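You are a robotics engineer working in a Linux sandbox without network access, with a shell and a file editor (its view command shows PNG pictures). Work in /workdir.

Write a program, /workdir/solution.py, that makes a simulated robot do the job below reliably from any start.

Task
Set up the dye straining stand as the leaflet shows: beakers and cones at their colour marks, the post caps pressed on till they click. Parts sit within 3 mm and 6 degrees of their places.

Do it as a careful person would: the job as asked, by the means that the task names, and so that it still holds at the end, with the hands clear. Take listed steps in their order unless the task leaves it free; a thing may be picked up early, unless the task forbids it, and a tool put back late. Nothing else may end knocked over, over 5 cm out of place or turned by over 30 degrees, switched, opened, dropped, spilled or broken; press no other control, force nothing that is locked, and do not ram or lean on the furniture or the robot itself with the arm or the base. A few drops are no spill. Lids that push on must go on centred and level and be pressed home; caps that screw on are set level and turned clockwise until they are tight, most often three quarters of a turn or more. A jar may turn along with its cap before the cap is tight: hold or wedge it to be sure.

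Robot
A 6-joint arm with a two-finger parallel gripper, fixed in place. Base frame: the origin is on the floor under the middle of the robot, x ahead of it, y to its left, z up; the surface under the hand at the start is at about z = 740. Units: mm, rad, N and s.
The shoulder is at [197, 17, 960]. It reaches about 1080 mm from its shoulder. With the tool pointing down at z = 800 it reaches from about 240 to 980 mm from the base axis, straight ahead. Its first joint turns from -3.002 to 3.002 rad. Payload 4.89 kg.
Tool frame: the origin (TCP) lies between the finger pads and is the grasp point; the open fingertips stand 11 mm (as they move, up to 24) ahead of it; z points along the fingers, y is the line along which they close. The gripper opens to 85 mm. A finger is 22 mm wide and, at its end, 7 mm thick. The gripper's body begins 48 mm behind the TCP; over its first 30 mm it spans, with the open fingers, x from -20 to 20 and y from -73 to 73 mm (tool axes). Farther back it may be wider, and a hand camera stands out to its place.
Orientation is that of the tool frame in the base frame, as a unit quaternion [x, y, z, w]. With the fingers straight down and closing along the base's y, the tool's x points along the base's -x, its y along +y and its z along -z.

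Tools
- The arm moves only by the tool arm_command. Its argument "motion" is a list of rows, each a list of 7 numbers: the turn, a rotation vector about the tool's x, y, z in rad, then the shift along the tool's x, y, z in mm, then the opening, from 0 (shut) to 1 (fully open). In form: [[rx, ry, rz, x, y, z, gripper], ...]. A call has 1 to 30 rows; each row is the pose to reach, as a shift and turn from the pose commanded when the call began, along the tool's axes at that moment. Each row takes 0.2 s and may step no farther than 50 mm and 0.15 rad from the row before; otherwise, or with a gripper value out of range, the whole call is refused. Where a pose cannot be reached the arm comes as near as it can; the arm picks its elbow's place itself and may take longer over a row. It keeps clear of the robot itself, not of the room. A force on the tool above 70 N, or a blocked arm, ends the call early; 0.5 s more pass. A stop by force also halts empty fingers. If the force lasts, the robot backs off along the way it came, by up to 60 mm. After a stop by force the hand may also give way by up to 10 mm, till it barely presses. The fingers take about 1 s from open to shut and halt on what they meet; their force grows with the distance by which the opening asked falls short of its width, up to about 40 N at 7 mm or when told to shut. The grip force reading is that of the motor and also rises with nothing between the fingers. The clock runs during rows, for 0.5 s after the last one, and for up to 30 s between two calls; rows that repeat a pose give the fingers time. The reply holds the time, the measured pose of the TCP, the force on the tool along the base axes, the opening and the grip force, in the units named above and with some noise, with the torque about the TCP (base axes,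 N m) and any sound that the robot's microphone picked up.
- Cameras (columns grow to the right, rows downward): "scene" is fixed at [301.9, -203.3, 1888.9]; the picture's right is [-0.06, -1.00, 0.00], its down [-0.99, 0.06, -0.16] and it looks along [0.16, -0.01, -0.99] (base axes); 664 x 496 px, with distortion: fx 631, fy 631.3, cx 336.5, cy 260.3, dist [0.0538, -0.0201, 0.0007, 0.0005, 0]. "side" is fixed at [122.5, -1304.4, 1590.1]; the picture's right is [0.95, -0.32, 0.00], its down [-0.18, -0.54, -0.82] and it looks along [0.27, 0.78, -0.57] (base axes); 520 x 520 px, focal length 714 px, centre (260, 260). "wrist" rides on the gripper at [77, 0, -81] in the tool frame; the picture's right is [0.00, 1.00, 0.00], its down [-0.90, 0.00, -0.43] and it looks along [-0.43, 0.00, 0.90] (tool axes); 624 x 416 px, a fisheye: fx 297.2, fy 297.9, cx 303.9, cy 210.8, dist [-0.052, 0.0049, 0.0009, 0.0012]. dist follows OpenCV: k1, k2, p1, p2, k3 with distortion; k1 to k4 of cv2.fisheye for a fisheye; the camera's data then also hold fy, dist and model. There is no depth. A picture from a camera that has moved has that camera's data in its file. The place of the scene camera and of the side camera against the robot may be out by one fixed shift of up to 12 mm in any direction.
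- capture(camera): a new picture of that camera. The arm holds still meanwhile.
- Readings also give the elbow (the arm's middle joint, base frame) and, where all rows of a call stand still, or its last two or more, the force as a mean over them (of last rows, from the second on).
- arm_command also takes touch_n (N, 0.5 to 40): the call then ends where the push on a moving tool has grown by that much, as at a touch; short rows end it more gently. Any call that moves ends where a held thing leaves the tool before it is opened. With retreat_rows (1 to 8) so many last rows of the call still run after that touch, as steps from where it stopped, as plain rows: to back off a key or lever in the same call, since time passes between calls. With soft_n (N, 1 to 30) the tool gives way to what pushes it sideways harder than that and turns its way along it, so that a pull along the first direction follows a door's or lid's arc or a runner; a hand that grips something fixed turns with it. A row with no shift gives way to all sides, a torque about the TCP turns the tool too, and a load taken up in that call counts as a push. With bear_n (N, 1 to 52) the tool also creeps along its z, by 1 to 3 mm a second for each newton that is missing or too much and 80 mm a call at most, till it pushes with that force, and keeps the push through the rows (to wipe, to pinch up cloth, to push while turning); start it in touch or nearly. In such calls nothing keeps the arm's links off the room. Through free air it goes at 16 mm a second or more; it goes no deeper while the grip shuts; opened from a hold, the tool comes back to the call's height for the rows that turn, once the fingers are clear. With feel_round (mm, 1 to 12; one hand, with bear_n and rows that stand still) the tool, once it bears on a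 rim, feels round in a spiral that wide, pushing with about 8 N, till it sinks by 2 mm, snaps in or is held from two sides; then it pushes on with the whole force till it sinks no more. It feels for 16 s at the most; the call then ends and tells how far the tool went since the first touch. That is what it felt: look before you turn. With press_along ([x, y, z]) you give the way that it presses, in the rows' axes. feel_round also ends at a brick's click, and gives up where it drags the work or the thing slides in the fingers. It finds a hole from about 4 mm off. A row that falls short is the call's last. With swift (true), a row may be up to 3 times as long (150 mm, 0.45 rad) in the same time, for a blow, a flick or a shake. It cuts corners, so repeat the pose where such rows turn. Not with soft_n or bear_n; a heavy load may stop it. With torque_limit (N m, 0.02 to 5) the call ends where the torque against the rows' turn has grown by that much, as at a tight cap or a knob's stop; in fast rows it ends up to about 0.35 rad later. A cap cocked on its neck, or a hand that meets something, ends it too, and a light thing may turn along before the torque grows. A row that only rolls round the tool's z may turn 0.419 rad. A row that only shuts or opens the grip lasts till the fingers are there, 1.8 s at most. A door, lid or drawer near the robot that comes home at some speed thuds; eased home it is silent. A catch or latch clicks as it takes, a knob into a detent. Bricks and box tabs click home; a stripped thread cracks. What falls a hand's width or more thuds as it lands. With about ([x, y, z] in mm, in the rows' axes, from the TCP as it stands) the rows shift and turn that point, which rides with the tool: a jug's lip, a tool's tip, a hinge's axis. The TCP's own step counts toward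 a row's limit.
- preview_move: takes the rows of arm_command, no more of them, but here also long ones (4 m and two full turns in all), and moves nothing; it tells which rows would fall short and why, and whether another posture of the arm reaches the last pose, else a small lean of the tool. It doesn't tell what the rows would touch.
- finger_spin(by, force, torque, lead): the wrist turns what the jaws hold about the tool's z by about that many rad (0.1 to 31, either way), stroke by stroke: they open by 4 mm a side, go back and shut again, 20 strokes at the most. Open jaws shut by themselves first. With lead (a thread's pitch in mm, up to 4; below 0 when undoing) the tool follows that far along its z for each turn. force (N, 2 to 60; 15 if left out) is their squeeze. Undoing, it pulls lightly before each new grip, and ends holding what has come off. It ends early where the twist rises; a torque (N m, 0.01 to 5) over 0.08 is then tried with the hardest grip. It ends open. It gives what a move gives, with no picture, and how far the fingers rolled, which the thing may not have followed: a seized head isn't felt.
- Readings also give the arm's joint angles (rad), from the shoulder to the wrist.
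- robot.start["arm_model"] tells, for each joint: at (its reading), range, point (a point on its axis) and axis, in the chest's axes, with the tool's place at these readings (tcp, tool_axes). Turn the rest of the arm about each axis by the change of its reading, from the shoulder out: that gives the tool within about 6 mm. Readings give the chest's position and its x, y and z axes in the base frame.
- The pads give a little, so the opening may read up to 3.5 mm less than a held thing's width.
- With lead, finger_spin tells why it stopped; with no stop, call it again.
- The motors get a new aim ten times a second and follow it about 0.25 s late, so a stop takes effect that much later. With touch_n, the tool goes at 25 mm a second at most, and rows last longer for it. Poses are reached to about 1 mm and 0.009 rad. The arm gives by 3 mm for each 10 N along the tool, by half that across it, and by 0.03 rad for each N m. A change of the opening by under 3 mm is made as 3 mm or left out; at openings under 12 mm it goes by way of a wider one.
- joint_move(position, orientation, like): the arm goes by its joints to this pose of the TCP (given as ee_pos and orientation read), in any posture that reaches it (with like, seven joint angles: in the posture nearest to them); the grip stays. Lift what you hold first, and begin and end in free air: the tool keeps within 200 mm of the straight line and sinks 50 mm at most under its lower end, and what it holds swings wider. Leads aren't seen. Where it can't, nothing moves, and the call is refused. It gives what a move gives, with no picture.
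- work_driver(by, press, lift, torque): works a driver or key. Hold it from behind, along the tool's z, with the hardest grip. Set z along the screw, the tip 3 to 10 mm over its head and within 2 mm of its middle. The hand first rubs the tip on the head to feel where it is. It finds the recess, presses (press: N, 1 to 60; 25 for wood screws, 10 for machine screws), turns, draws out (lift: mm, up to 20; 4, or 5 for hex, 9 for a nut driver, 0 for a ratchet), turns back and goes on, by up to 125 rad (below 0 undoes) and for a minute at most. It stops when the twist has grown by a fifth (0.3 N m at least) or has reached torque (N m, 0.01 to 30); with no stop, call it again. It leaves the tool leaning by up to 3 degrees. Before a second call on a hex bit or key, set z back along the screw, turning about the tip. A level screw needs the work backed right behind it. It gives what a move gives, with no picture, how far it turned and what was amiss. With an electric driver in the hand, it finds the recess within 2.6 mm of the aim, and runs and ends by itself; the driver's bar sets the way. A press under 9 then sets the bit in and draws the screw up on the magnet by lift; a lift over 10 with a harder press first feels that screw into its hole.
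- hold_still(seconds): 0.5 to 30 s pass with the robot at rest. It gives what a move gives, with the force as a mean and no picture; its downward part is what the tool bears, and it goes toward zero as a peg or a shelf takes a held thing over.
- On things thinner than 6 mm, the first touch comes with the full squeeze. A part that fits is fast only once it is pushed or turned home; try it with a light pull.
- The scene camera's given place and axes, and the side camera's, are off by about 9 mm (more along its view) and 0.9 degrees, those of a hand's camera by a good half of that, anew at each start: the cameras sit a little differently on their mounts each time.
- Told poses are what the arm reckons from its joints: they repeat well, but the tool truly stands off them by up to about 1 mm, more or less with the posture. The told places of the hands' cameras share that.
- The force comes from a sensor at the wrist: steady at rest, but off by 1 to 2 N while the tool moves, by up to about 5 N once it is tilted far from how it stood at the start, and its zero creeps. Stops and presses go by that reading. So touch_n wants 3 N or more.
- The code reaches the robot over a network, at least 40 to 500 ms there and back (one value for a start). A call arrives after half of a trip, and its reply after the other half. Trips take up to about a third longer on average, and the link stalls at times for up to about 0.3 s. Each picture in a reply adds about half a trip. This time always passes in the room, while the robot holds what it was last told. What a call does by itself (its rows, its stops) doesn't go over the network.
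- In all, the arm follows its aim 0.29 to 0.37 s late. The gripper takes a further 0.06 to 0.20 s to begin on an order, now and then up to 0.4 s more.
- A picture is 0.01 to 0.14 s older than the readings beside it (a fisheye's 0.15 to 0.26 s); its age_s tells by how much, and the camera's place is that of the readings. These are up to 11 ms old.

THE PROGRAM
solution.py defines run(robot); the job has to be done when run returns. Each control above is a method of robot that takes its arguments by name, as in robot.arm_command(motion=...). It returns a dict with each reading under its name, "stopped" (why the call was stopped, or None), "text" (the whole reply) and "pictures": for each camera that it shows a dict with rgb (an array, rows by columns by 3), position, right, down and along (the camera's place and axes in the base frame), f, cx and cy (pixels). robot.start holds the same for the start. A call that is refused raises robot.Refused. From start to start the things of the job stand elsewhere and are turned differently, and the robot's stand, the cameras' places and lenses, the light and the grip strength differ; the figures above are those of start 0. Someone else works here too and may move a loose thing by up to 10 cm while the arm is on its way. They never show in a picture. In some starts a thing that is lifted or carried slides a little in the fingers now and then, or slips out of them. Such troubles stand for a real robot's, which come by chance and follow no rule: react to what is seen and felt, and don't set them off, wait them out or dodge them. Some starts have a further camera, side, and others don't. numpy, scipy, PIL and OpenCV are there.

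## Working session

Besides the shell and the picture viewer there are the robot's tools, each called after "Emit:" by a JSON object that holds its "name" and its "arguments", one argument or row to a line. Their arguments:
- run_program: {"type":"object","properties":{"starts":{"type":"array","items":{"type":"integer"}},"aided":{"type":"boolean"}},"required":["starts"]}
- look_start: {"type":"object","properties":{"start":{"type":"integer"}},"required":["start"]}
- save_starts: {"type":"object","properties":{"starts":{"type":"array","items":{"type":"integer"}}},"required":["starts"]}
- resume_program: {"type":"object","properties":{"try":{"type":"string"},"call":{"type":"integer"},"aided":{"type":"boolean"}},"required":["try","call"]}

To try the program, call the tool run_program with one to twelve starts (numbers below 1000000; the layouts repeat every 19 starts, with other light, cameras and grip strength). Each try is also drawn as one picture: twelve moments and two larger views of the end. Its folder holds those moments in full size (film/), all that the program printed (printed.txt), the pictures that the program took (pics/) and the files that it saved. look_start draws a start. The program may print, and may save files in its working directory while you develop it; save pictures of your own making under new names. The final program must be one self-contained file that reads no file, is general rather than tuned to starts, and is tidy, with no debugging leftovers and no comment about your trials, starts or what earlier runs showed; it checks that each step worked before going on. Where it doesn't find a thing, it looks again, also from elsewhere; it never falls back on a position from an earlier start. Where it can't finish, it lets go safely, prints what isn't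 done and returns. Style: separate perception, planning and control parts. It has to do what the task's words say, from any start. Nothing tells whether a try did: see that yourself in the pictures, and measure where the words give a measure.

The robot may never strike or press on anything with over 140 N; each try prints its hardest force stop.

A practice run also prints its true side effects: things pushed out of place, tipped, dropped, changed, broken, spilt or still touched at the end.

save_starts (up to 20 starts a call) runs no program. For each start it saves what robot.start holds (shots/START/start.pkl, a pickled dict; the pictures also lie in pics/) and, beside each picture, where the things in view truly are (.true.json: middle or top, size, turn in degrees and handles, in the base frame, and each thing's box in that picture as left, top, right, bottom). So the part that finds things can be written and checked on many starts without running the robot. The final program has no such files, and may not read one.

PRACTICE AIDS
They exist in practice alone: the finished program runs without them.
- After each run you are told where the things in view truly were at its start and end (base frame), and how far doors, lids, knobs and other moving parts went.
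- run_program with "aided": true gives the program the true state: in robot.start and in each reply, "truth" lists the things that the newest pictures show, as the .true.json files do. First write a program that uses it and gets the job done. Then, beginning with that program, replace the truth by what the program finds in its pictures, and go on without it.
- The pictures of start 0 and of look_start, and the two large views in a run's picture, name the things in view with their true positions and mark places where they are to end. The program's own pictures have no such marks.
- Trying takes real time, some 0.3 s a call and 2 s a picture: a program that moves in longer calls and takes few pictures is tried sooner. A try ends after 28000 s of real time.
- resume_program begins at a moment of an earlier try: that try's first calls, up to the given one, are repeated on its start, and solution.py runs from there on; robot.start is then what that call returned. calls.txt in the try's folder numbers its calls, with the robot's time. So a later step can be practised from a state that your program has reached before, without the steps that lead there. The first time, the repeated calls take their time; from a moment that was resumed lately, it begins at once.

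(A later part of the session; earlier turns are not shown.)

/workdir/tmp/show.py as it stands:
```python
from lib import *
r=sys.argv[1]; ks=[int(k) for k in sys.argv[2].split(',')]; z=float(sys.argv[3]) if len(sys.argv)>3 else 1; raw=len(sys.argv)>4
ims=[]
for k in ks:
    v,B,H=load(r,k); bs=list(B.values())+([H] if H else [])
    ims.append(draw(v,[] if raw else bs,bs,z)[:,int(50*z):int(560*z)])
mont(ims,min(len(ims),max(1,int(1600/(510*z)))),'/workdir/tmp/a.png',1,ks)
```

```bash
cd /workdir; cat tmp/devtail.py; cat src/h_arm.py; grep -n "would not\|snap" runs/022_start89/dev.txt runs/022_start92/dev.txt runs/022_start94/dev.txt | cut -c1-200
```

```text
# ---- development logging ----
import pickle, traceback, functools, os
np.set_printoptions(precision=2, suppress=True, linewidth=190)
class _D: views=[]; truth=None; calls=0; log=None; job=None; n=0; t0=time.time()
def dprint(*a):
    if _D.log is None: _D.log=open('dev.txt','w',buffering=1)
    print(*a,file=_D.log)
def _p(at): return '(%.1f %.1f %.1f | yaw %.1f tilt %.1f)'%(*at[:3,3],heading(at[:3,0]),angle(at[:3,2],Z))
def _wrap(cls,name,after=None,before=None):
    f=getattr(cls,name)
    @functools.wraps(f)
    def g(*a,**k):
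        b=before(*a,**k) if before else None
        r=f(*a,**k)
        if after: after(r,b,*a,**k)
        return r
    setattr(cls,name,g)
def _look(v,b,arm):
    j=_D.job; _D.n+=1; _D.views=_D.views[-1:]+[v]
    os.makedirs('v',exist_ok=True)
    d=dict(truth=_D.truth,rgb=cv2.imencode('.png',v.rgb)[1],tool=v.tool,mount=v.mount,opening=v.opening,focal=v.focal,centre=v.centre,bend=v.bend,
           bodies={n:(x.shape.name,x.pose) for n,x in j.scene.bodies.items()} if j.scene else {},held=(j.held.shape.name,j.held.pose) if j.held else None,mat=j.scene.mat.pose if j.scene and j.scene.mat else None)
    pickle.dump(d,open('v/%03d.pkl'%_D.n,'wb'))
    dprint('   look',_D.n,'t=%.0f'%arm.reading['time'],'aim-view',(b[:3,3]-v.tool[:3,3]),'%.2f'%apart(b,v.tool)[1])
_wrap(Arm,'look',_look,lambda arm:arm.aim.copy())
def _send(r,b,arm,poses,**o):
    txt=[l for l in arm.reading['text'].split('\n') if l.split(':')[0] not in ('time','ee_pos','orientation','force','moment','opening','grasp_force','joint angles','elbow',"joints allow a turn about the tool's z of",'chest position','chest axes')]
    txt=[l for l in txt if not l.startswith('mean force')]
    js=[j for j in map(_D.job.kinematics.reach,poses[::2]+poses[-1:]) if j is not None]
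    if js and min(j[1] for j in js)<-.22: txt.append('SHOULDER %.2f'%min(j[1] for j in js))
    if o or not r or txt:
        dprint('   send',len(poses),{k:v for k,v in o.items() if k!='press_along'},'ok' if r else 'NOT','short',poses[-1][:3,3]-arm.measured[:3,3],'F',arm.force,'op',arm.opening,' '.join(txt).replace('the force on the tool changed by as much as was asked; the commanded pose now lies on the row\'s line, as far along as the tool got','TOUCH')[:260])
_wrap(Arm,'send',_send)
def _step(j,s):
    _D.drop=None
    dprint('STEP',s.name,'t=%.0f real=%.0f call=%d'%(j.arm.reading['time'],time.time()-_D.t0,_D.calls))
    pickle.dump(dict(bodies={n:(x.shape.name,x.pose) for n,x in j.scene.bodies.items()},seated=list(j.scene.seated),mat=j.scene.mat.pose,level=j.scene.level,mount=j.arm.mount,aim=j.arm.aim,bias=j.arm.bias,grip=j.arm.grip,reading={k:v for k,v in j.arm.reading.items() if k!='truth'},model=_D.model),open('state%d.pkl'%_D.calls,'wb'))
_wrap(Job,'attempt',before=_step)
def _insp(r,b,j):
    dprint('  inspect',[(n,round(s.support,2),s.count) for n in j.scene.seated for s in [fit(j.scene.bodies[n],_D.views[-2:],j.scene.others(n),(1,1,1),(.5,.5,1),(3,2))]])
_wrap(Job,'inspect',_insp)
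class _Robot:
    def __init__(s,r): s.r=r; s.start=dict(r.start); s.Refused=r.Refused
    def __getattr__(s,n):
        def f(**k):
            if time.time()-_D.t0>2900: raise SystemExit('practice time is up')
            _D.calls+=1; r=getattr(s.r,n)(**k)
            if n=='capture' and r.get('truth'):
                t=r['truth']; _D.truth=t['things'] if isinstance(t,dict) else t
            return r
        return f
def _resume(j,d):
    S={s.name:s for s in [RACK,make_base([CUES[c] for c in COLOURS]),POST,PLATE,BRIDGE,SIEVE,CAP,PESTLE,*BEAKERS.values(),*CONES.values()]}
    B={n:Body(S[s],p) for n,(s,p) in d['bodies'].items()}
    j.scene=sc=Scene(B['base']); sc.bodies=B; sc.mat=Body(MAT,d['mat']); sc.level=d['level']; sc.table=sc.level-MAT_HEIGHT
    sc.seated={s.name:s for st in j.stages for s in st if s.name in d['seated']}
    j.planner=Planner(j.kinematics,sc,j.allowed)
    for k in ('mount','aim','bias','grip','reading'): setattr(j.arm,k,d[k])
    sc.grades={n:SEEN for n in B}; sv=j.survey; j.find_stand=lambda:'resumed'; j.survey=lambda o=None:None if isinstance(o,str) else sv(o)
_wrap(Job,'choose',lambda r,b,j,s:r and dprint('  plan',r[0],'final' if r[2] else 'REGRIP',_p(r[1].start),'lean %.0f/%.0f yaw %.0f/%.0f open %.0f'%(lean(r[1].start@r[1].grip),lean(r[1].goal@r[1].grip),heading(-(r[1].start@r[1].grip)[:3,0]),heading(-(r[1].goal@r[1].grip)[:3,0]),r[1].opening)))
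_wrap(Planner,'stroke',lambda r,b,p,n:dprint('  STROKE',n,r and (_p(r[0]),r[1][:3,3]-r[0][:3,3])))
_wrap(Scene,'locate',lambda r,b,s,n,v,*a,**k:dprint('  locate',n,r,_p(s.bodies[n].pose),'moved',s.bodies[n].middle-b,'sup %.2f'%fit(s.bodies[n],v,s.others(n),(.01,)*3,(.01,)*3,(2,)).support),lambda s,n,v,*a,**k:s.bodies[n].middle)
def _tr(b):
    if not _D.truth: return ''
    t=min(_D.truth,key=lambda t:np.linalg.norm(t['centre']-b.middle)); return 'TRUE %s err %s tilt %s'%(t['name'],b.middle-t['centre'],t['tilt'])
_wrap(Scene,'study',lambda r,b,s,n,v:dprint('  study',n,r,_p(s.bodies[n].pose),'moved',s.bodies[n].middle-b,'sup %.2f'%fit(s.bodies[n],v,s.others(n),(.01,)*3,(.01,)*3,(2,)).support,_tr(s.bodies[n])),lambda s,n,v:s.bodies[n].middle)
_wrap(Scene,'stayed',lambda r,b,s,n,v:s.grades[n]==STUDIED and dprint('  stayed',r,'sup %.2f'%fit(s.bodies[n],[v],s.others(n),(1,1,.5),(.5,)*3,(3,2)).support))
def _rev(r,b,s,*a,**k):
    for n,x in b.items():
        if x is not s.bodies[n]: dprint('  REVIEW moved',n,s.bodies[n].middle-x.middle)
_wrap(Scene,'review',_rev,lambda s,*a,**k:dict(s.bodies))
_wrap(Scene,'add_parts',lambda r,b,s,*a,**k:dprint('  parts missing',[x.name for x in r],'mat',s.mat is not None,[(n,round(angle(x.axis,Z))) for n,x in s.bodies.items() if angle(x.axis,Z)>1]))
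_wrap(Scene,'fit_stand',lambda r,b,s,*a:dprint('    stand',r,s.base.pose[:3,3]-b[:3,3],'%.2f'%apart(b,s.base.pose)[1]),lambda s,*a:s.base.pose)
_wrap(Scene,'fit_seated',lambda r,b,s,n,*a:dprint('    seated',n,s.bodies[n].pose[:3,3]-b[:3,3],'rel',apply(inverse(s.base.pose@s.seated[n].seat),s.bodies[n].pose[:3,3])),lambda s,n,*a:s.bodies[n].pose)
_wrap(Job,'grasp',lambda r,b,j,*a:dprint('  grasped op',j.arm.opening,'of',HOLDS[j.held.shape].width,'gf',j.arm.reading['grasp_force']))
_fit_held=fit_held
def fit_held(held,view,others,*a):
    r=_fit_held(held,view,others,*a); R=view.tool[:3,:3]
    dprint('    held sup %.2f n %d'%(r.support,r.count),'d',R.T@(r.body.middle-held.middle),'rot',np.degrees(R.T@rotation_vector(r.body.pose@inverse(held.pose))),'' if a[1] else 'FRESH')
    if _D.truth:
        t=min(_D.truth,key=lambda t:np.linalg.norm(t['centre']-r.body.middle))
        dprint('    TRUE',t['name'],'in tool',apply(inverse(view.tool),t['centre']),'err',R.T@(r.body.middle-t['centre']),'tilt',t['tilt'],'est %.1f'%angle(r.body.axis,Z))
    return r
_steadiness=steadiness
def steadiness(*a):
    r=_steadiness(*a)
    if r<.6: dprint('    STEADINESS %.2f'%r)
    return r
_D.drop=None; _D.rng=None; _D.dropped=set()
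def _carry(j,step,goal):
    cfg=_cfg(j)
    if step.name not in _D.dropped and _D.rng.random()<cfg.get(step.shape.name.split()[-1],0):
        far=np.linalg.norm((j.arm.aim-goal)[:2,3])
        _D.drop=4 if _D.rng.random()<.1 else 6+int(_D.rng.random()*(far/20+4))
    _D.dropped.add(step.name)
def _cfg(j):
    _D.rng=_D.rng or np.random.default_rng(int(abs(j.scene.base.pose[:3,3].sum())*1e4)%2**31)
    return eval(open('/workdir/drops.txt').read()) if os.path.exists('/workdir/drops.txt') else {}
_choose=Job.choose; _D.flipped=set()
def _flip(j,step):
    r=_choose(j,step); kind=step.shape.name.split()[-1]; cfg=_cfg(j)
    if r and kind not in _D.flipped and _D.rng.random()<cfg.get('flip '+kind,0):
        name=r[0]; body,others=j.scene.bodies[name],j.scene.others(name); j.planner.arm_costs={}
        for spot in j.planner.free_spots(others):
            if p:=j.planner.transfer(body,others,j.planner.placings(step.shape,120,spot,others),(58,80)):
                dprint('INDUCED flip',_p(p.goal)); _D.flipped.add(kind); _D.dropped.add(step.name); return name,p,False
    return r
Job.choose=_flip
def _carried(*a): _D.drop=None
_wrap(Job,'carry',_carried,_carry)
_send0=Arm.send
def _dsend(arm,poses,**o):
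    if _D.drop is None: return _send0(arm,poses,**o)
    if _D.drop>=len(poses): _D.drop-=len(poses); return _send0(arm,poses,**o)
    k,_D.drop=_D.drop,None; poses=poses[:k+2]; poses=poses+[poses[-1]]*2; m=arm.motion(poses)
    for row in m[k:]: row[6]=(arm.opening+12)/85
    arm.reading=arm.robot.arm_command(motion=m[:30]); arm.aim=arm.measured
    dprint('INDUCED drop at',arm.aim[:3,3],'heard' in arm.reading['text']); return False
Arm.send=_dsend
_misfit=misfit
def misfit(body,seat):
    r=_misfit(body,seat); dprint('    misfit',np.array(r)); return r
_run=run
def run(robot):
    init=Job.__init__
    robot=_Robot(robot); state=None
    if robot.start.get('time',0)>1 or 'arm_model' not in robot.start or 'time' not in robot.start:
        state=pickle.load(open(open('/workdir/resume.txt').read().strip(),'rb')); robot.start.update(state['model']); robot.start.update(state['reading'])
    _D.model={k:robot.start[k] for k in ('arm_model','chest position','chest axes')}
    def patched(self,robot):
        init(self,robot); _D.job=self
        if state: _resume(self,state)
    Job.__init__=patched
    ex=Setback.__init__
    def sb(self,*a): dprint('SETBACK',*a); ex(self,*a)
    Setback.__init__=sb
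    try: _run(robot)
    except Exception: dprint(traceback.format_exc()); raise
    finally: dprint('TRUTH',[(t['name'],t['foot_top_z']) for t in _D.truth or []]); dprint('END real=%.0f'%(time.time()-_D.t0),time.strftime('%X',time.gmtime(_D.t0)))


# ======================================================================================
# Control: the arm
# ======================================================================================

GIVE = 0.36     # mm for each newton along the tool


class Arm:
    """Moves the tool to poses in the base frame and keeps the last readings."""

    def __init__(self, robot):
        self.robot, self.reading = robot, robot.start
        self.mount = NOMINAL_MOUNT
        self.bias = np.zeros(3)
        self.aim = self.measured
        self.grip = min(self.opening, FULL_OPENING)
        self.clicked = False    # whether a click has been heard since this was last cleared

    @property
    def measured(self):
        axes = Rotation.from_quat(self.reading["orientation"]).as_matrix()
        return pose(np.array(self.reading["ee_pos"]) + self.bias, axes)

    @property
    def opening(self):
        return self.reading["opening"]

    @property
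    def force(self):
        return np.array(self.reading["force"])

    @property
    def joints(self):
        return np.array(self.reading["joint angles"])

    def rows_to(self, targets, step):
        rows, last = [], self.aim
        for target in targets:
            distance, turning = apart(last, target)
            count = int(max(distance / step, turning / 7.5)) + 1
            rows += [between(last, target, (k + 1) / count) for k in range(count)]
            last = target
        return rows

    def motion(self, poses):
        """The poses as the robot's rows. A turn that passes half a circle goes on growing."""
        rows, turned = [], np.zeros(3)
        for change in inverse(self.aim) @ np.array(poses):
            short = rotation_vector(change)
            turned = min(short, short - 2 * np.pi * unit(short), key=lambda way: np.linalg.norm(way - turned))
            rows.append([*map(float, turned), *map(float, change[:3, 3]), self.grip / FULL_OPENING])
        return rows

    def could_follow(self, poses):
        return "fall short" not in self.robot.preview_move(motion=self.motion(poses[-30:]))["text"]

    def send(self, poses, **options):
        self.reading = self.robot.arm_command(motion=self.motion(poses), **options)
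        self.clicked |= any(sound in self.reading["text"] for sound in ("snap", "click"))
        distance, turning = apart(self.measured, poses[-1])
        arrived = not self.reading["stopped"] and distance < 5 and turning < 2
        self.aim = poses[-1] if arrived else self.measured
        return arrived

    def move(self, *targets, step=42.0, **options):
        """Goes through the poses in straight lines. Tells whether it got to the last one."""
        rows = self.rows_to(targets, step)
        return all(self.send(rows[k:k + 30], **options) for k in range(0, len(rows), 30))

    def set_grip(self, opening):
        self.grip = float(np.clip(opening, 0, FULL_OPENING))
        self.send([self.aim])

    def bear(self, force, poses, **options):
        """Pushes straight down with that force through the poses, then eases off where it got to."""
        self.send(poses, bear_n=force, press_along=[float(v) for v in -self.aim[2, :3]], **options)
        reached = self.measured
        self.aim = shift(z=-GIVE * max(self.force[2], 0)) @ reached
        self.move(reached, step=3)

    def look(self):
        """A picture from the hand at rest. The camera's told place is the finest reading of the tool's pose."""
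        time.sleep(0.35)
        view = View(self.robot.capture(camera="wrist")["pictures"]["wrist"], self.mount, self.opening)
        self.bias = view.tool[:3, 3] - self.reading["ee_pos"]
        self.aim = view.tool
        return view
runs/022_start89/dev.txt:199:SETBACK the second post would not go into its place
runs/022_start89/dev.txt:513:   send 8 {'bear_n': 34} ok short [-0.8  1.1  1.7] F [-1.1  0.4 33.8] op 0.0 heard: snap
runs/022_start89/dev.txt:547:   send 8 {'bear_n': 34} ok short [-1.   1.2  1.7] F [-0.9  0.9 32.9] op 0.0 heard: snap
runs/022_start92/dev.txt:414:   send 8 {'bear_n': 34} ok short [-1.4  0.3  1.7] F [-2.5  0.5 34.3] op 0.0 heard: snap
runs/022_start92/dev.txt:494:   send 1 {} ok short [0.1 0.1 1. ] F [-1.   0.1 -0.1] op 36.5 heard: snap
runs/022_start94/dev.txt:308:   send 10 {'touch_n': 4} NOT short [-0.19 -0.4  -5.64] F [ 0.3 -0.4  0.9] op 0.0 heard: snap stopped in row 10: TOUCH
runs/022_start94/dev.txt:343:   send 8 {'bear_n': 34} ok short [-1.3  0.7  1.7] F [-1.4  1.3 34.2] op 0.0 heard: snap
```

```bash
cd /workdir; sed -n 470,510p runs/022_start92/dev.txt | cut -c1-200; echo; sed -n 285,350p runs/022_start94/dev.txt | cut -c1-200; tail -2 runs/022_start92/dev.txt runs/022_start94/dev.txt
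```

```text
   look 129 t=893 aim-view [0.4  0.18 0.04] 0.35
    held sup 0.69 n 64 d [-0.17 -0.09  0.  ] rot [-0.02 -0.    0.  ] 
    TRUE post cap in tool [ 0.69  0.3  17.41] err [-1.41 -0.69  0.71] tilt 0 est 0.3
    stand True [ 0.23 -0.56  0.47] 0.03
   send 9 {'touch_n': 6} ok short [0.22 0.25 0.38] F [-1.3  0.2 -0.1] op 21.6 
   look 130 t=896 aim-view [-0.2   0.07  0.25] 0.39
    held sup 0.67 n 64 d [ 0.05 -0.01  0.  ] rot [-0.02 -0.    0.  ] 
    TRUE post cap in tool [-0.03  0.48 16.64] err [-0.65 -0.88  1.47] tilt 0 est 0.4
    stand True [ 0.08 -0.02  0.47] 0.02
    seated second post [-0.01  0.02  0.  ] rel [ 0.71 -0.83 -0.01]
   send 2 {'touch_n': 6} ok short [-0.2   0.06 -0.41] F [-1.3  0.4 -0.4] op 21.6 
   send 2 {'touch_n': 5} ok short [-0.1  -0.04 -0.41] F [-1.2  0.1  0. ] op 21.6 
   send 12 {'touch_n': 5} NOT short [ -0.4    0.16 -10.41] F [-1.   0.5 -0.4] op 21.6 stopped in row 8: TOUCH
   look 131 t=901 aim-view [ 0.09  0.09 -0.09] 0.07
    held sup 0.66 n 64 d [ 0.09 -0.02 -0.  ] rot [-0.05  0.   -0.  ] 
    TRUE post cap in tool [ 0.13  0.76 16.83] err [-0.72 -1.17  1.28] tilt 0 est 0.3
    misfit [0.36 7.5  0.27]
    misfit [0.36 7.5  0.27]
   send 6 {'bear_n': 9, 'soft_n': 2} NOT short [-0.5 -0.1  7.4] F [-1.4  0.7  8.9] op 21.6 
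   look 132 t=905 aim-view [ 0.47 -0.13 -0.17] 0.15
    held sup 0.56 n 45 d [-0.05 -0.02 -0.  ] rot [-0. -0.  0.] 
    TRUE post cap in tool [ 0.32  0.63 17.6 ] err [-0.95 -1.06  0.51] tilt 0 est 0.3
    misfit [0.36 0.27 0.28]
    misfit [0.36 0.27 0.28]
   send 1 {} ok short [0.1 0.1 1. ] F [-1.   0.1 -0.1] op 36.5 heard: snap
   send 10 {'touch_n': 4} NOT short [ 0.82 -0.19 -5.5 ] F [-0.8  0.4  0.8] op 0.0 stopped in row 10: TOUCH
   send 8 {'bear_n': 34} ok short [-1.7  1.2  0.6] F [-2.6  2.  33.3] op 0.0 
   look 133 t=922 aim-view [ 1.44 -0.76  3.95] 0.89
    stand True [-0.19 -0.09  0.12] 0.01
    seated second cap [0.48 0.02 0.01] rel [ 0.42 -0.05  0.  ]
    seated second cap [0.23 0.15 0.01] rel [0.27 0.18 0.01]
STEP yellow cone t=922 real=1746 call=517
    misfit [455.68 -71.27   0.14]
  plan loose yellow cone 0 final (643.6 -574.5 754.6 | yaw -60.0 tilt 0.0) lean 0/0 yaw -60/-45 open 70
   look 134 t=928 aim-view [0.31 0.53 0.05] 0.03
  locate loose yellow cone 0 True (643.3 -573.8 754.6 | yaw -7.8 tilt 0.0) moved [-0.32  0.75  0.06] sup 0.76
   send 12 {'touch_n': 4} ok short [-0.   -0.41  0.5 ] F [-0.8  0.5  0.3] op 70.3 
   look 135 t=936 aim-view [-0.24 -0.29 -0.54] 0.02
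    held sup 0.56 n 157 d [ 0.42 -0.18  0.  ] rot [-0.13 -0.   -0.01] FRESH
    TRUE yellow filter cone in tool [-0.18 -0.67 41.41] err [ 0.6   0.5  -1.17] tilt 0 est 0.1
  grasped op 52.8 of 56.2 gf 23.0

   send 12 {'touch_n': 4} ok short [-0.69  0.08  0.11] F [ 0.4 -0.5  0.9] op 36.0 
   look 72 t=481 aim-view [-0.98 -0.05  0.02] 0.12
    held sup 0.61 n 47 d [0.56 0.19 0.  ] rot [ 0.04  0.   -0.  ] FRESH
    TRUE post cap in tool [-0.74 -0.81 18.67] err [1.25 1.   0.61] tilt 0 est 1.8
  grasped op 21.9 of 22 gf 28.5
   look 73 t=487 aim-view [0.52 0.76 0.2 ] 0.21
    held sup 0.75 n 66 d [-0.02 -0.    0.  ] rot [ 0.11  0.   -0.01] 
    TRUE post cap in tool [-0.66 -0.29 18.6 ] err [1.15 0.48 0.68] tilt 2 est 0.3
    stand True [0.27 0.17 0.08] 0.08
   send 9 {'touch_n': 6} ok short [ 0.33 -0.1   0.27] F [0.3 0.  1.1] op 21.9 
   look 74 t=490 aim-view [ 0.34 -0.09  0.07] 0.21
    held sup 0.73 n 67 d [ 0.04 -0.02  0.  ] rot [ 0.1   0.   -0.01] 
    TRUE post cap in tool [-0.91  0.01 18.84] err [1.44 0.16 0.45] tilt 2 est 0.4
    stand True [0.02 0.03 0.17] 0.01
    seated first post [-0.03 -0.07  0.  ] rel [ 0.49  0.28 -0.01]
   send 2 {'touch_n': 6} ok short [ 0.49 -0.02  0.22] F [0.2 0.4 1.4] op 21.9 
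   send 2 {'touch_n': 5} ok short [-0.01  0.18 -0.48] F [0.7 0.  0.7] op 21.9 
   send 12 {'touch_n': 5} NOT short [-0.41  0.28 -4.58] F [0.5 0.2 1.7] op 21.9 stopped in row 12: TOUCH
   look 75 t=497 aim-view [-0.08  0.22  0.09] 0.07
    held sup 0.47 n 67 d [-0.03  0.05  0.  ] rot [ 0.02  0.   -0.  ] 
    TRUE post cap in tool [-0.1  -0.26 18.44] err [0.6  0.47 0.85] tilt 2 est 0.5
    misfit [0.58 1.48 0.47]
    misfit [0.58 1.48 0.47]
   send 10 {'touch_n': 4} NOT short [-0.19 -0.4  -5.64] F [ 0.3 -0.4  0.9] op 0.0 heard: snap stopped in row 10: TOUCH
   send 8 {'bear_n': 34} ok short [-1.   0.6  0.7] F [-1.7  0.7 32.5] op 0.0 
   look 76 t=515 aim-view [ 0.91 -0.53  2.51] 0.91
    stand True [-0.   -0.27  0.07] 0.02
    seated first cap [ 0.37 -0.35  0.01] rel [0.5  0.46 0.01]
    seated first cap [ 0.32 -0.27  0.01] rel [0.77 0.78 0.02]
STEP second cap t=515 real=993 call=251
    misfit [ 253.21 -130.67    0.19]
  plan loose cap 1 final (444.5 -519.1 748.3 | yaw -60.0 tilt 0.0) lean 0/0 yaw -60/-45 open 36
   look 77 t=521 aim-view [ 2.01 -1.05  2.53] 0.39
  stayed True sup 0.74
   send 12 {'touch_n': 4} ok short [-0.09  0.05 -0.57] F [-0.1  0.   0.4] op 36.0 
   look 78 t=529 aim-view [-0.01 -0.08 -0.28] 0.27
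    held sup 0.57 n 68 d [-0.62  0.07  0.  ] rot [ 0.03 -0.   -0.  ] FRESH
    TRUE mesh sieve in tool [-96.43  67.45  16.18] err [ 95.8  -67.38   2.37] tilt 0 est 0.3
  grasped op 21.9 of 22 gf 28.1
   look 79 t=536 aim-view [ 0.79  0.23 -0.24] 0.07
    held sup 0.57 n 68 d [-0.06 -0.02  0.  ] rot [0.05 0.   0.  ] 
    TRUE square post in tool [ -2.55   1.08 139.95] err [   1.87   -1.03 -121.39] tilt 0 est 0.2
    stand True [-0.5   0.04 -0.25] 0.05
   send 9 {'touch_n': 6} ok short [-0.73  0.43 -0.89] F [ 0.3 -0.5  0.4] op 21.9 
   look 80 t=540 aim-view [-0.55  0.2  -0.69] 0.05
    held sup 0.55 n 68 d [0.05 0.02 0.  ] rot [0.01 0.   0.  ] 
    TRUE square post in tool [ -1.96   0.24 102.15] err [  1.33  -0.16 -83.59] tilt 0 est 0.2
    stand True [ 0.05  0.06 -0.19] 0.01
    seated second post [0. 0. 0.] rel [-0.02 -0.25 -0.01]
   send 2 {'touch_n': 6} ok short [ 0.69 -0.2   0.31] F [0.5 0.1 0.4] op 21.9 
   send 2 {'touch_n': 5} ok short [ 0.49 -0.2   0.51] F [ 0.4 -0.1  0.4] op 21.9 
   send 12 {'touch_n': 5} NOT short [ 0.29 -0.2  -3.69] F [ 0.7 -0.1  0.4] op 21.9 stopped in row 12: TOUCH
   look 81 t=547 aim-view [-0.62  0.1   0.09] 0.11
    held sup 0.59 n 68 d [ 0.03 -0.01  0.  ] rot [0.04 0.   0.  ] 
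    TRUE square post in tool [-1.57 -0.56 83.86] err [  0.97   0.62 -65.31] tilt 0 est 0.2
    misfit [0.35 0.6  0.07]
    misfit [0.35 0.6  0.07]
   send 10 {'touch_n': 4} NOT short [ 0.17  0.4  -5.37] F [0.1 0.6 1.3] op 0.0 stopped in row 10: TOUCH
   send 8 {'bear_n': 34} ok short [-1.3  0.7  1.7] F [-1.4  1.3 34.2] op 0.0 heard: snap
   look 82 t=566 aim-view [ 1.04 -0.84  3.07] 0.59
    stand True [ 0.04  0.   -0.08] 0.01
    seated second cap [ 0.24 -0.39  0.01] rel [0.39 0.24 0.01]
    seated second cap [ 0.23 -0.18  0.01] rel [0.56 0.47 0.02]
STEP yellow cone t=566 real=1129 call=276
    misfit [455.42 -71.7    0.19]
  plan loose yellow cone 0 final (644.6 -568.0 754.3 | yaw -60.0 tilt 0.0) lean 0/0 yaw -60/-45 open 70tail: option used in invalid context -- 2
```

```bash
cd /workdir; sed -n 120,260p runs/022_start89/dev.txt | cut -c1-200; ls runs/022_start92
```

```text
   send 2 {'touch_n': 5} NOT short [ 0.12 -0.16 -4.07] F [ 0.8 -0.1  1.5] op 22.0 stopped in row 2: TOUCH
   look 35 t=243 aim-view [0.03 0.04 0.11] 0.12
    held sup 0.56 n 49 d [ 0. -0.  0.] rot [ 0.01  0.   -0.02] 
    TRUE square post in tool [-4.99  0.85 29.35] err [ 1.25 -0.89 -6.3 ] tilt 3 est 0.3
    misfit [ 0.24 22.99  0.36]
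    misfit [ 0.24 22.99  0.36]
    misfit [ 0.24 22.99  0.36]
   look 36 t=245 aim-view [0.01 0.02 0.01] 0.01
    held sup 0.55 n 48 d [-0.01 -0.    0.  ] rot [ 0.01  0.   -0.02] 
    TRUE square post in tool [-4.97  0.86 29.36] err [ 1.22 -0.9  -6.32] tilt 3 est 0.3
    stand True [-0.   -0.03 -0.04] 0.00
   send 2 {'touch_n': 6} ok short [ 0.05 -0.12 -0.  ] F [ 0.4 -0.4  0.9] op 22.0 
   send 2 {'touch_n': 5} NOT short [-0.05 -0.62 -4.  ] F [ 0.7 -0.4  1.4] op 22.0 stopped in row 2: TOUCH
   look 37 t=248 aim-view [ 0.01 -0.33 -0.09] 0.08
    held sup 0.55 n 48 d [-0.01 -0.    0.  ] rot [-0. -0. -0.] 
    TRUE square post in tool [-6.12  0.74 29.91] err [ 2.35 -0.79 -6.87] tilt 3 est 0.3
    misfit [ 0.2  23.11  0.24]
    misfit [ 0.2  23.11  0.24]
    misfit [ 0.2  23.11  0.24]
   look 38 t=250 aim-view [ 0.03  0.01 -0.11] 0.02
    held sup 0.57 n 48 d [ 0. -0.  0.] rot [ 0.   -0.   -0.01] 
    TRUE square post in tool [-6.1   0.78 29.92] err [ 2.34 -0.83 -6.88] tilt 3 est 0.3
    stand True [0.08 0.15 0.05] 0.00
   send 2 {'touch_n': 6} ok short [-0.34  0.03 -0.13] F [ 0.4 -0.7  2.9] op 22.0 
   send 2 {'touch_n': 5} NOT short [-0.54  0.83 -4.23] F [ 0.8 -1.   1.2] op 22.0 stopped in row 2: TOUCH
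   look 39 t=254 aim-view [ 0.18  0.33 -0.02] 0.06
    held sup 0.56 n 48 d [ 0.01 -0.    0.  ] rot [ 0.01  0.   -0.01] 
    TRUE square post in tool [-5.89  0.4  29.05] err [ 2.14 -0.45 -6.  ] tilt 3 est 0.5
    misfit [ 0.22 23.22  0.45]
    misfit [ 0.22 23.22  0.45]
    misfit [ 0.22 23.22  0.45]
   look 40 t=255 aim-view [ 0.07 -0.01 -0.22] 0.04
    held sup 0.56 n 48 d [-0. -0.  0.] rot [ 0.01  0.   -0.01] 
    TRUE square post in tool [-5.9   0.5  29.04] err [ 2.15 -0.55 -6.  ] tilt 3 est 0.5
    stand True [ 0.04 -0.05  0.01] 0.01
   send 2 {'touch_n': 6} ok short [-0.16 -0.1  -0.23] F [ 0.4 -0.5  0.2] op 22.0 
   send 2 {'touch_n': 5} NOT short [ 1.04  0.   -4.14] F [ 0.9 -0.2  0.9] op 22.0 stopped in row 2: TOUCH
   look 41 t=259 aim-view [0.2  0.06 0.32] 0.10
    held sup 0.55 n 48 d [-0.01 -0.    0.  ] rot [ 0.01  0.   -0.01] 
    TRUE square post in tool [-5.55  0.48 28.79] err [ 1.79 -0.53 -5.74] tilt 3 est 0.2
    misfit [ 0.14 22.78  0.5 ]
    misfit [ 0.14 22.78  0.5 ]
    misfit [ 0.14 22.78  0.5 ]
   look 42 t=261 aim-view [0.01 0.04 0.21] 0.02
    held sup 0.56 n 48 d [-0. -0.  0.] rot [ 0.01  0.   -0.01] 
    TRUE square post in tool [-5.5   0.49 28.82] err [ 1.74 -0.55 -5.77] tilt 3 est 0.2
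    stand True [-0.1  -0.03 -0.15] 0.00
   send 2 {'touch_n': 6} ok short [-0.15  0.18  0.03] F [ 0.5 -0.6  0.2] op 22.0 
   send 2 {'touch_n': 5} NOT short [-0.25 -0.12 -3.76] F [ 0.9 -0.1  1.1] op 22.0 stopped in row 2: TOUCH
   look 43 t=264 aim-view [-0.47  0.22 -0.26] 0.07
    held sup 0.56 n 48 d [-0. -0.  0.] rot [ 0.    0.   -0.01] 
    TRUE square post in tool [-5.45  0.25 30.23] err [ 1.69 -0.3  -7.19] tilt 3 est 0.3
    misfit [ 0.56 23.06  0.4 ]
    misfit [ 0.56 23.06  0.4 ]
    misfit [ 0.56 23.06  0.4 ]
   look 44 t=266 aim-view [-0.04  0.01 -0.06] 0.04
    held sup 0.55 n 48 d [-0.01 -0.    0.  ] rot [-0.  0. -0.] 
    TRUE square post in tool [-5.44  0.23 30.24] err [ 1.68 -0.29 -7.19] tilt 3 est 0.3
    stand True [ 0.17 -0.01  0.04] 0.01
   send 2 {'touch_n': 6} ok short [-0.18 -0.39 -0.19] F [ 0.4 -0.4  0.7] op 22.0 
   send 2 {'touch_n': 5} NOT short [-0.18 -1.79 -4.09] F [ 0.8 -0.8  0.6] op 22.0 stopped in row 2: TOUCH
   look 45 t=269 aim-view [ 0.17 -0.45  0.1 ] 0.16
    held sup 0.55 n 48 d [0. 0. 0.] rot [ 0.  0. -0.] 
    TRUE square post in tool [-5.68  0.7  28.87] err [ 1.92 -0.76 -5.83] tilt 4 est 0.6
    misfit [ 0.17 23.01  0.34]
    misfit [ 0.17 23.01  0.34]
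    misfit [ 0.17 23.01  0.34]
   look 46 t=271 aim-view [ 0.08 -0.   -0.11] 0.45
    held sup 0.55 n 48 d [ 0.01 -0.   -0.  ] rot [ 0.    0.   -0.01] 
    TRUE square post in tool [-5.58  0.62 28.99] err [ 1.83 -0.68 -5.94] tilt 3 est 0.2
    stand True [-0.12 -0.03 -0.  ] 0.01
   send 2 {'touch_n': 6} ok short [-0.16  0.22 -0.09] F [ 0.6 -0.7  0.4] op 22.0 
   send 2 {'touch_n': 5} NOT short [-0.16  2.12 -4.29] F [ 1.  -1.   0.8] op 22.0 stopped in row 2: TOUCH
   look 47 t=275 aim-view [0.02 0.01 0.18] 0.11
    held sup 0.55 n 48 d [-0.01 -0.    0.  ] rot [ 0.01  0.   -0.01] 
    TRUE square post in tool [-5.06  0.52 29.34] err [ 1.29 -0.58 -6.3 ] tilt 3 est 0.2
    misfit [ 0.24 23.07  0.24]
    misfit [ 0.24 23.07  0.24]
    misfit [ 0.24 23.07  0.24]
SETBACK the second post would not go into its place
   look 48 t=285 aim-view [ 0.01 -0.68 -0.28] 0.38
    STEADINESS 0.57
    held sup 0.26 n 32 d [ 0.09 -0.01 -0.  ] rot [-0.01  0.   -0.  ] 
    TRUE square post in tool [-5.46 -0.15 29.98] err [ 1.79  0.09 -6.94] tilt 73 est 76.0
   send 7 {'touch_n': 5} ok short [0.31 0.42 0.32] F [ 0.5 -0.1  0.3] op 22.0 
   send 13 {'touch_n': 3} NOT short [ -0.19   0.72 -10.28] F [0.4 0.3 0.6] op 22.0 stopped in row 5: TOUCH
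   look 49 t=302 aim-view [ 0.75  0.21 -0.46] 0.39
   look 50 t=305 aim-view [-0.07 -0.38 -0.41] 0.33
    stand True [-0.1  -0.06  0.16] 0.03
  inspect [('well plate', np.float64(0.98), 673), ('first post', np.float64(0.7), 398)]
STEP second post t=305 real=758 call=157
   look 51 t=308 aim-view [-0.58  0.81  0.25] 0.39
  locate loose post 0 False (426.7 -289.0 777.1 | yaw 178.6 tilt 76.2) moved [0. 0. 0.] sup 0.49
   look 52 t=315 aim-view [ 0.4  -0.47 -0.33] 0.13
  locate loose post 0 True (421.7 -288.7 770.4 | yaw 177.0 tilt 77.1) moved [-4.67  1.16 -7.63] sup 0.79
   look 53 t=320 aim-view [ 0.45 -0.01 -0.12] 0.19
   look 54 t=325 aim-view [-0.57  0.13 -0.25] 0.32
   look 55 t=330 aim-view [ 0.73  0.15 -0.48] 0.24
  study loose post 0 True (422.2 -289.1 769.3 | yaw 178.2 tilt 75.9) moved [ 0.18 -0.05  0.1 ] sup 0.77 TRUE square post err [-0.48 -0.13 -1.46] tilt 76
    misfit [ 92.17 -35.71  76.02]
  plan loose post 0 final (422.2 -289.1 769.3 | yaw -1.8 tilt 75.9) lean 46/30 yaw -6/-90 open 36
   look 56 t=338 aim-view [-1.21  0.01  0.28] 0.09
  stayed True sup 0.73
   send 15 {'touch_n': 4} ok short [0.22 0.45 0.11] F [ 0.2 -0.3  0.7] op 36.4 
   look 57 t=347 aim-view [-0.12  0.5   0.3 ] 0.09
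    held sup 0.66 n 111 d [0.54 0.09 0.  ] rot [-0.23 -0.    0.12] FRESH
    TRUE square post in tool [10.59  0.74 29.01] err [-0.55 -0.65  1.24] tilt 76 est 75.9
  grasped op 22.0 of 22 gf 33.8
   look 58 t=356 aim-view [ 0.97 -0.79 -0.03] 0.20
    STEADINESS 0.26
    held sup 0.88 n 114 d [0.36 0.02 0.72] rot [-0.14  0.78  0.  ] 
    TRUE square post in tool [ 9.51  1.01 29.47] err [ 0.88 -0.89  1.5 ] tilt 0 est 0.8
    stand True [ 0.25 -0.53 -0.34] 0.01
   send 9 {'touch_n': 6} ok short [-0.35  0.55  0.03] F [ 0.2 -0.2  0.2] op 22.0 
   look 59 t=361 aim-view [-0.09  0.56 -0.58] 0.49
    STEADINESS 0.38
    held sup 0.90 n 111 d [ 0.   -0.03 -0.71] rot [-0.01 -1.82 -0.02] 
    TRUE square post in tool [10.02  0.48 29.13] err [ 0.38 -0.4   1.13] tilt 0 est 1.5
    stand True [-0.2  -0.13  0.02] 0.04
   send 2 {'touch_n': 6} ok short [-0.49 -0.62 -0.17] F [ 0.2 -0.2  0.1] op 22.0 
   look 60 t=364 aim-view [-0.54 -0.33  0.24] 0.53
    held sup 0.87 n 111 d [ 0.03  0.02 -0.  ] rot [ 0.07 -0.   -0.03] 
    TRUE square post in tool [ 9.88  0.34 28.84] err [ 0.54 -0.24  1.43] tilt 1 est 0.4
    stand True [ 0.13 -0.13  0.02] 0.02
   send 2 {'touch_n': 6} ok short [0.09 0.31 0.68] F [ 0.3 -0.2  0.2] op 22.0 
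   send 2 {'touch_n': 5} ok short [0.39 0.31 0.18] F [ 0.  -0.6  0.1] op 22.0 
   send 15 {'touch_n': 5} NOT short [ 0.39  0.91 -3.22] F [-0.1 -1.6  1.9] op 22.0 stopped in row 15: TOUCH
   look 61 t=371 aim-view [-0.16 -0.12  0.02] 0.06
    held sup 0.81 n 75 d [ 0.05 -0.   -0.  ] rot [ 0.07  0.   -0.05] 
    TRUE square post in tool [10.16  0.99 29.18] err [ 0.31 -0.89  1.08] tilt 1 est 0.2
    misfit [0.77 0.18 0.16]
    misfit [0.77 0.18 0.16]
   look 62 t=377 aim-view [-0.24 -0.7  -0.14] 0.03
    stand True [-0.07  0.2  -0.15] 0.01
    misfit [0.62 0.12 1.49]
    seated second post [-0.39  0.27 -0.01] rel [-0.27 -0.39 -0.01]
    seated second post [-0.03  0.27 -0.01] rel [-0.54 -0.42 -0.03]
STEP yellow beaker t=377 real=894 call=193
    misfit [240.14 -22.1    0.16]
  plan loose yellow beaker 0 final (471.7 61.8 748.1 | yaw -15.0 tilt 0.0) lean 0/0 yaw -15/-60 open 62
   look 63 t=384 aim-view [-0.63 -0.46 -1.53] 0.26
calls.txt
dev.txt
film
film.png
pics
printed.txt
solution.py
state108.pkl
state123.pkl
state190.pkl
state232.pkl
state26.pkl
state320.pkl
state342.pkl
state376.pkl
state413.pkl
state49.pkl
state517.pkl
state532.pkl
state564.pkl
state584.pkl
state603.pkl
state623.pkl
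state643.pkl
state662.pkl
state68.pkl
state89.pkl
v
```

```bash
cd /workdir; tail -n 2 runs/022_start92/dev.txt | cut -c1-900; tail -n 2 runs/022_start94/dev.txt | cut -c1-900; cd tmp; python3 show.py 022_start94 93,94,95,96 1.4
```

```text
TRUTH [('stand base', [749.0, 782.0]), ('well plate', [771.0, 783.0]), ('bridge', [866.0, 878.0]), ('square post', [755.0, 889.0]), ('square post', [755.0, 889.0]), ('yellow beaker', [771.0, 829.0]), ('yellow filter cone', [826.0, 895.0]), ('mesh sieve', [885.0, 906.0]), ('pink beaker', [771.0, 829.0]), ('pink filter cone', [826.0, 895.0]), ('mesh sieve', [885.0, 906.0]), ('teal beaker', [771.0, 829.0]), ('teal filter cone', [826.0, 895.0]), ('mesh sieve', [885.0, 906.0]), ('pestle', [755.0, 847.0]), ('post cap', [879.0, 897.0])]
END real=2371 20:46:36
TRUTH [('stand base', [749.0, 782.0]), ('well plate', [771.0, 783.0]), ('bridge', [866.0, 878.0]), ('square post', [755.0, 889.0]), ('square post', [755.0, 889.0]), ('yellow beaker', [771.0, 829.0]), ('yellow filter cone', [826.0, 895.0]), ('mesh sieve', [749.0, 770.0]), ('pink beaker', [771.0, 829.0]), ('pink filter cone', [718.0, 818.0]), ('mesh sieve', [749.0, 770.0]), ('teal beaker', [771.0, 829.0]), ('teal filter cone', [755.0, 824.0]), ('mesh sieve', [749.0, 770.0]), ('pestle', [749.0, 841.0]), ('post cap', [879.0, 897.0])]
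END real=2930 20:45:42
```

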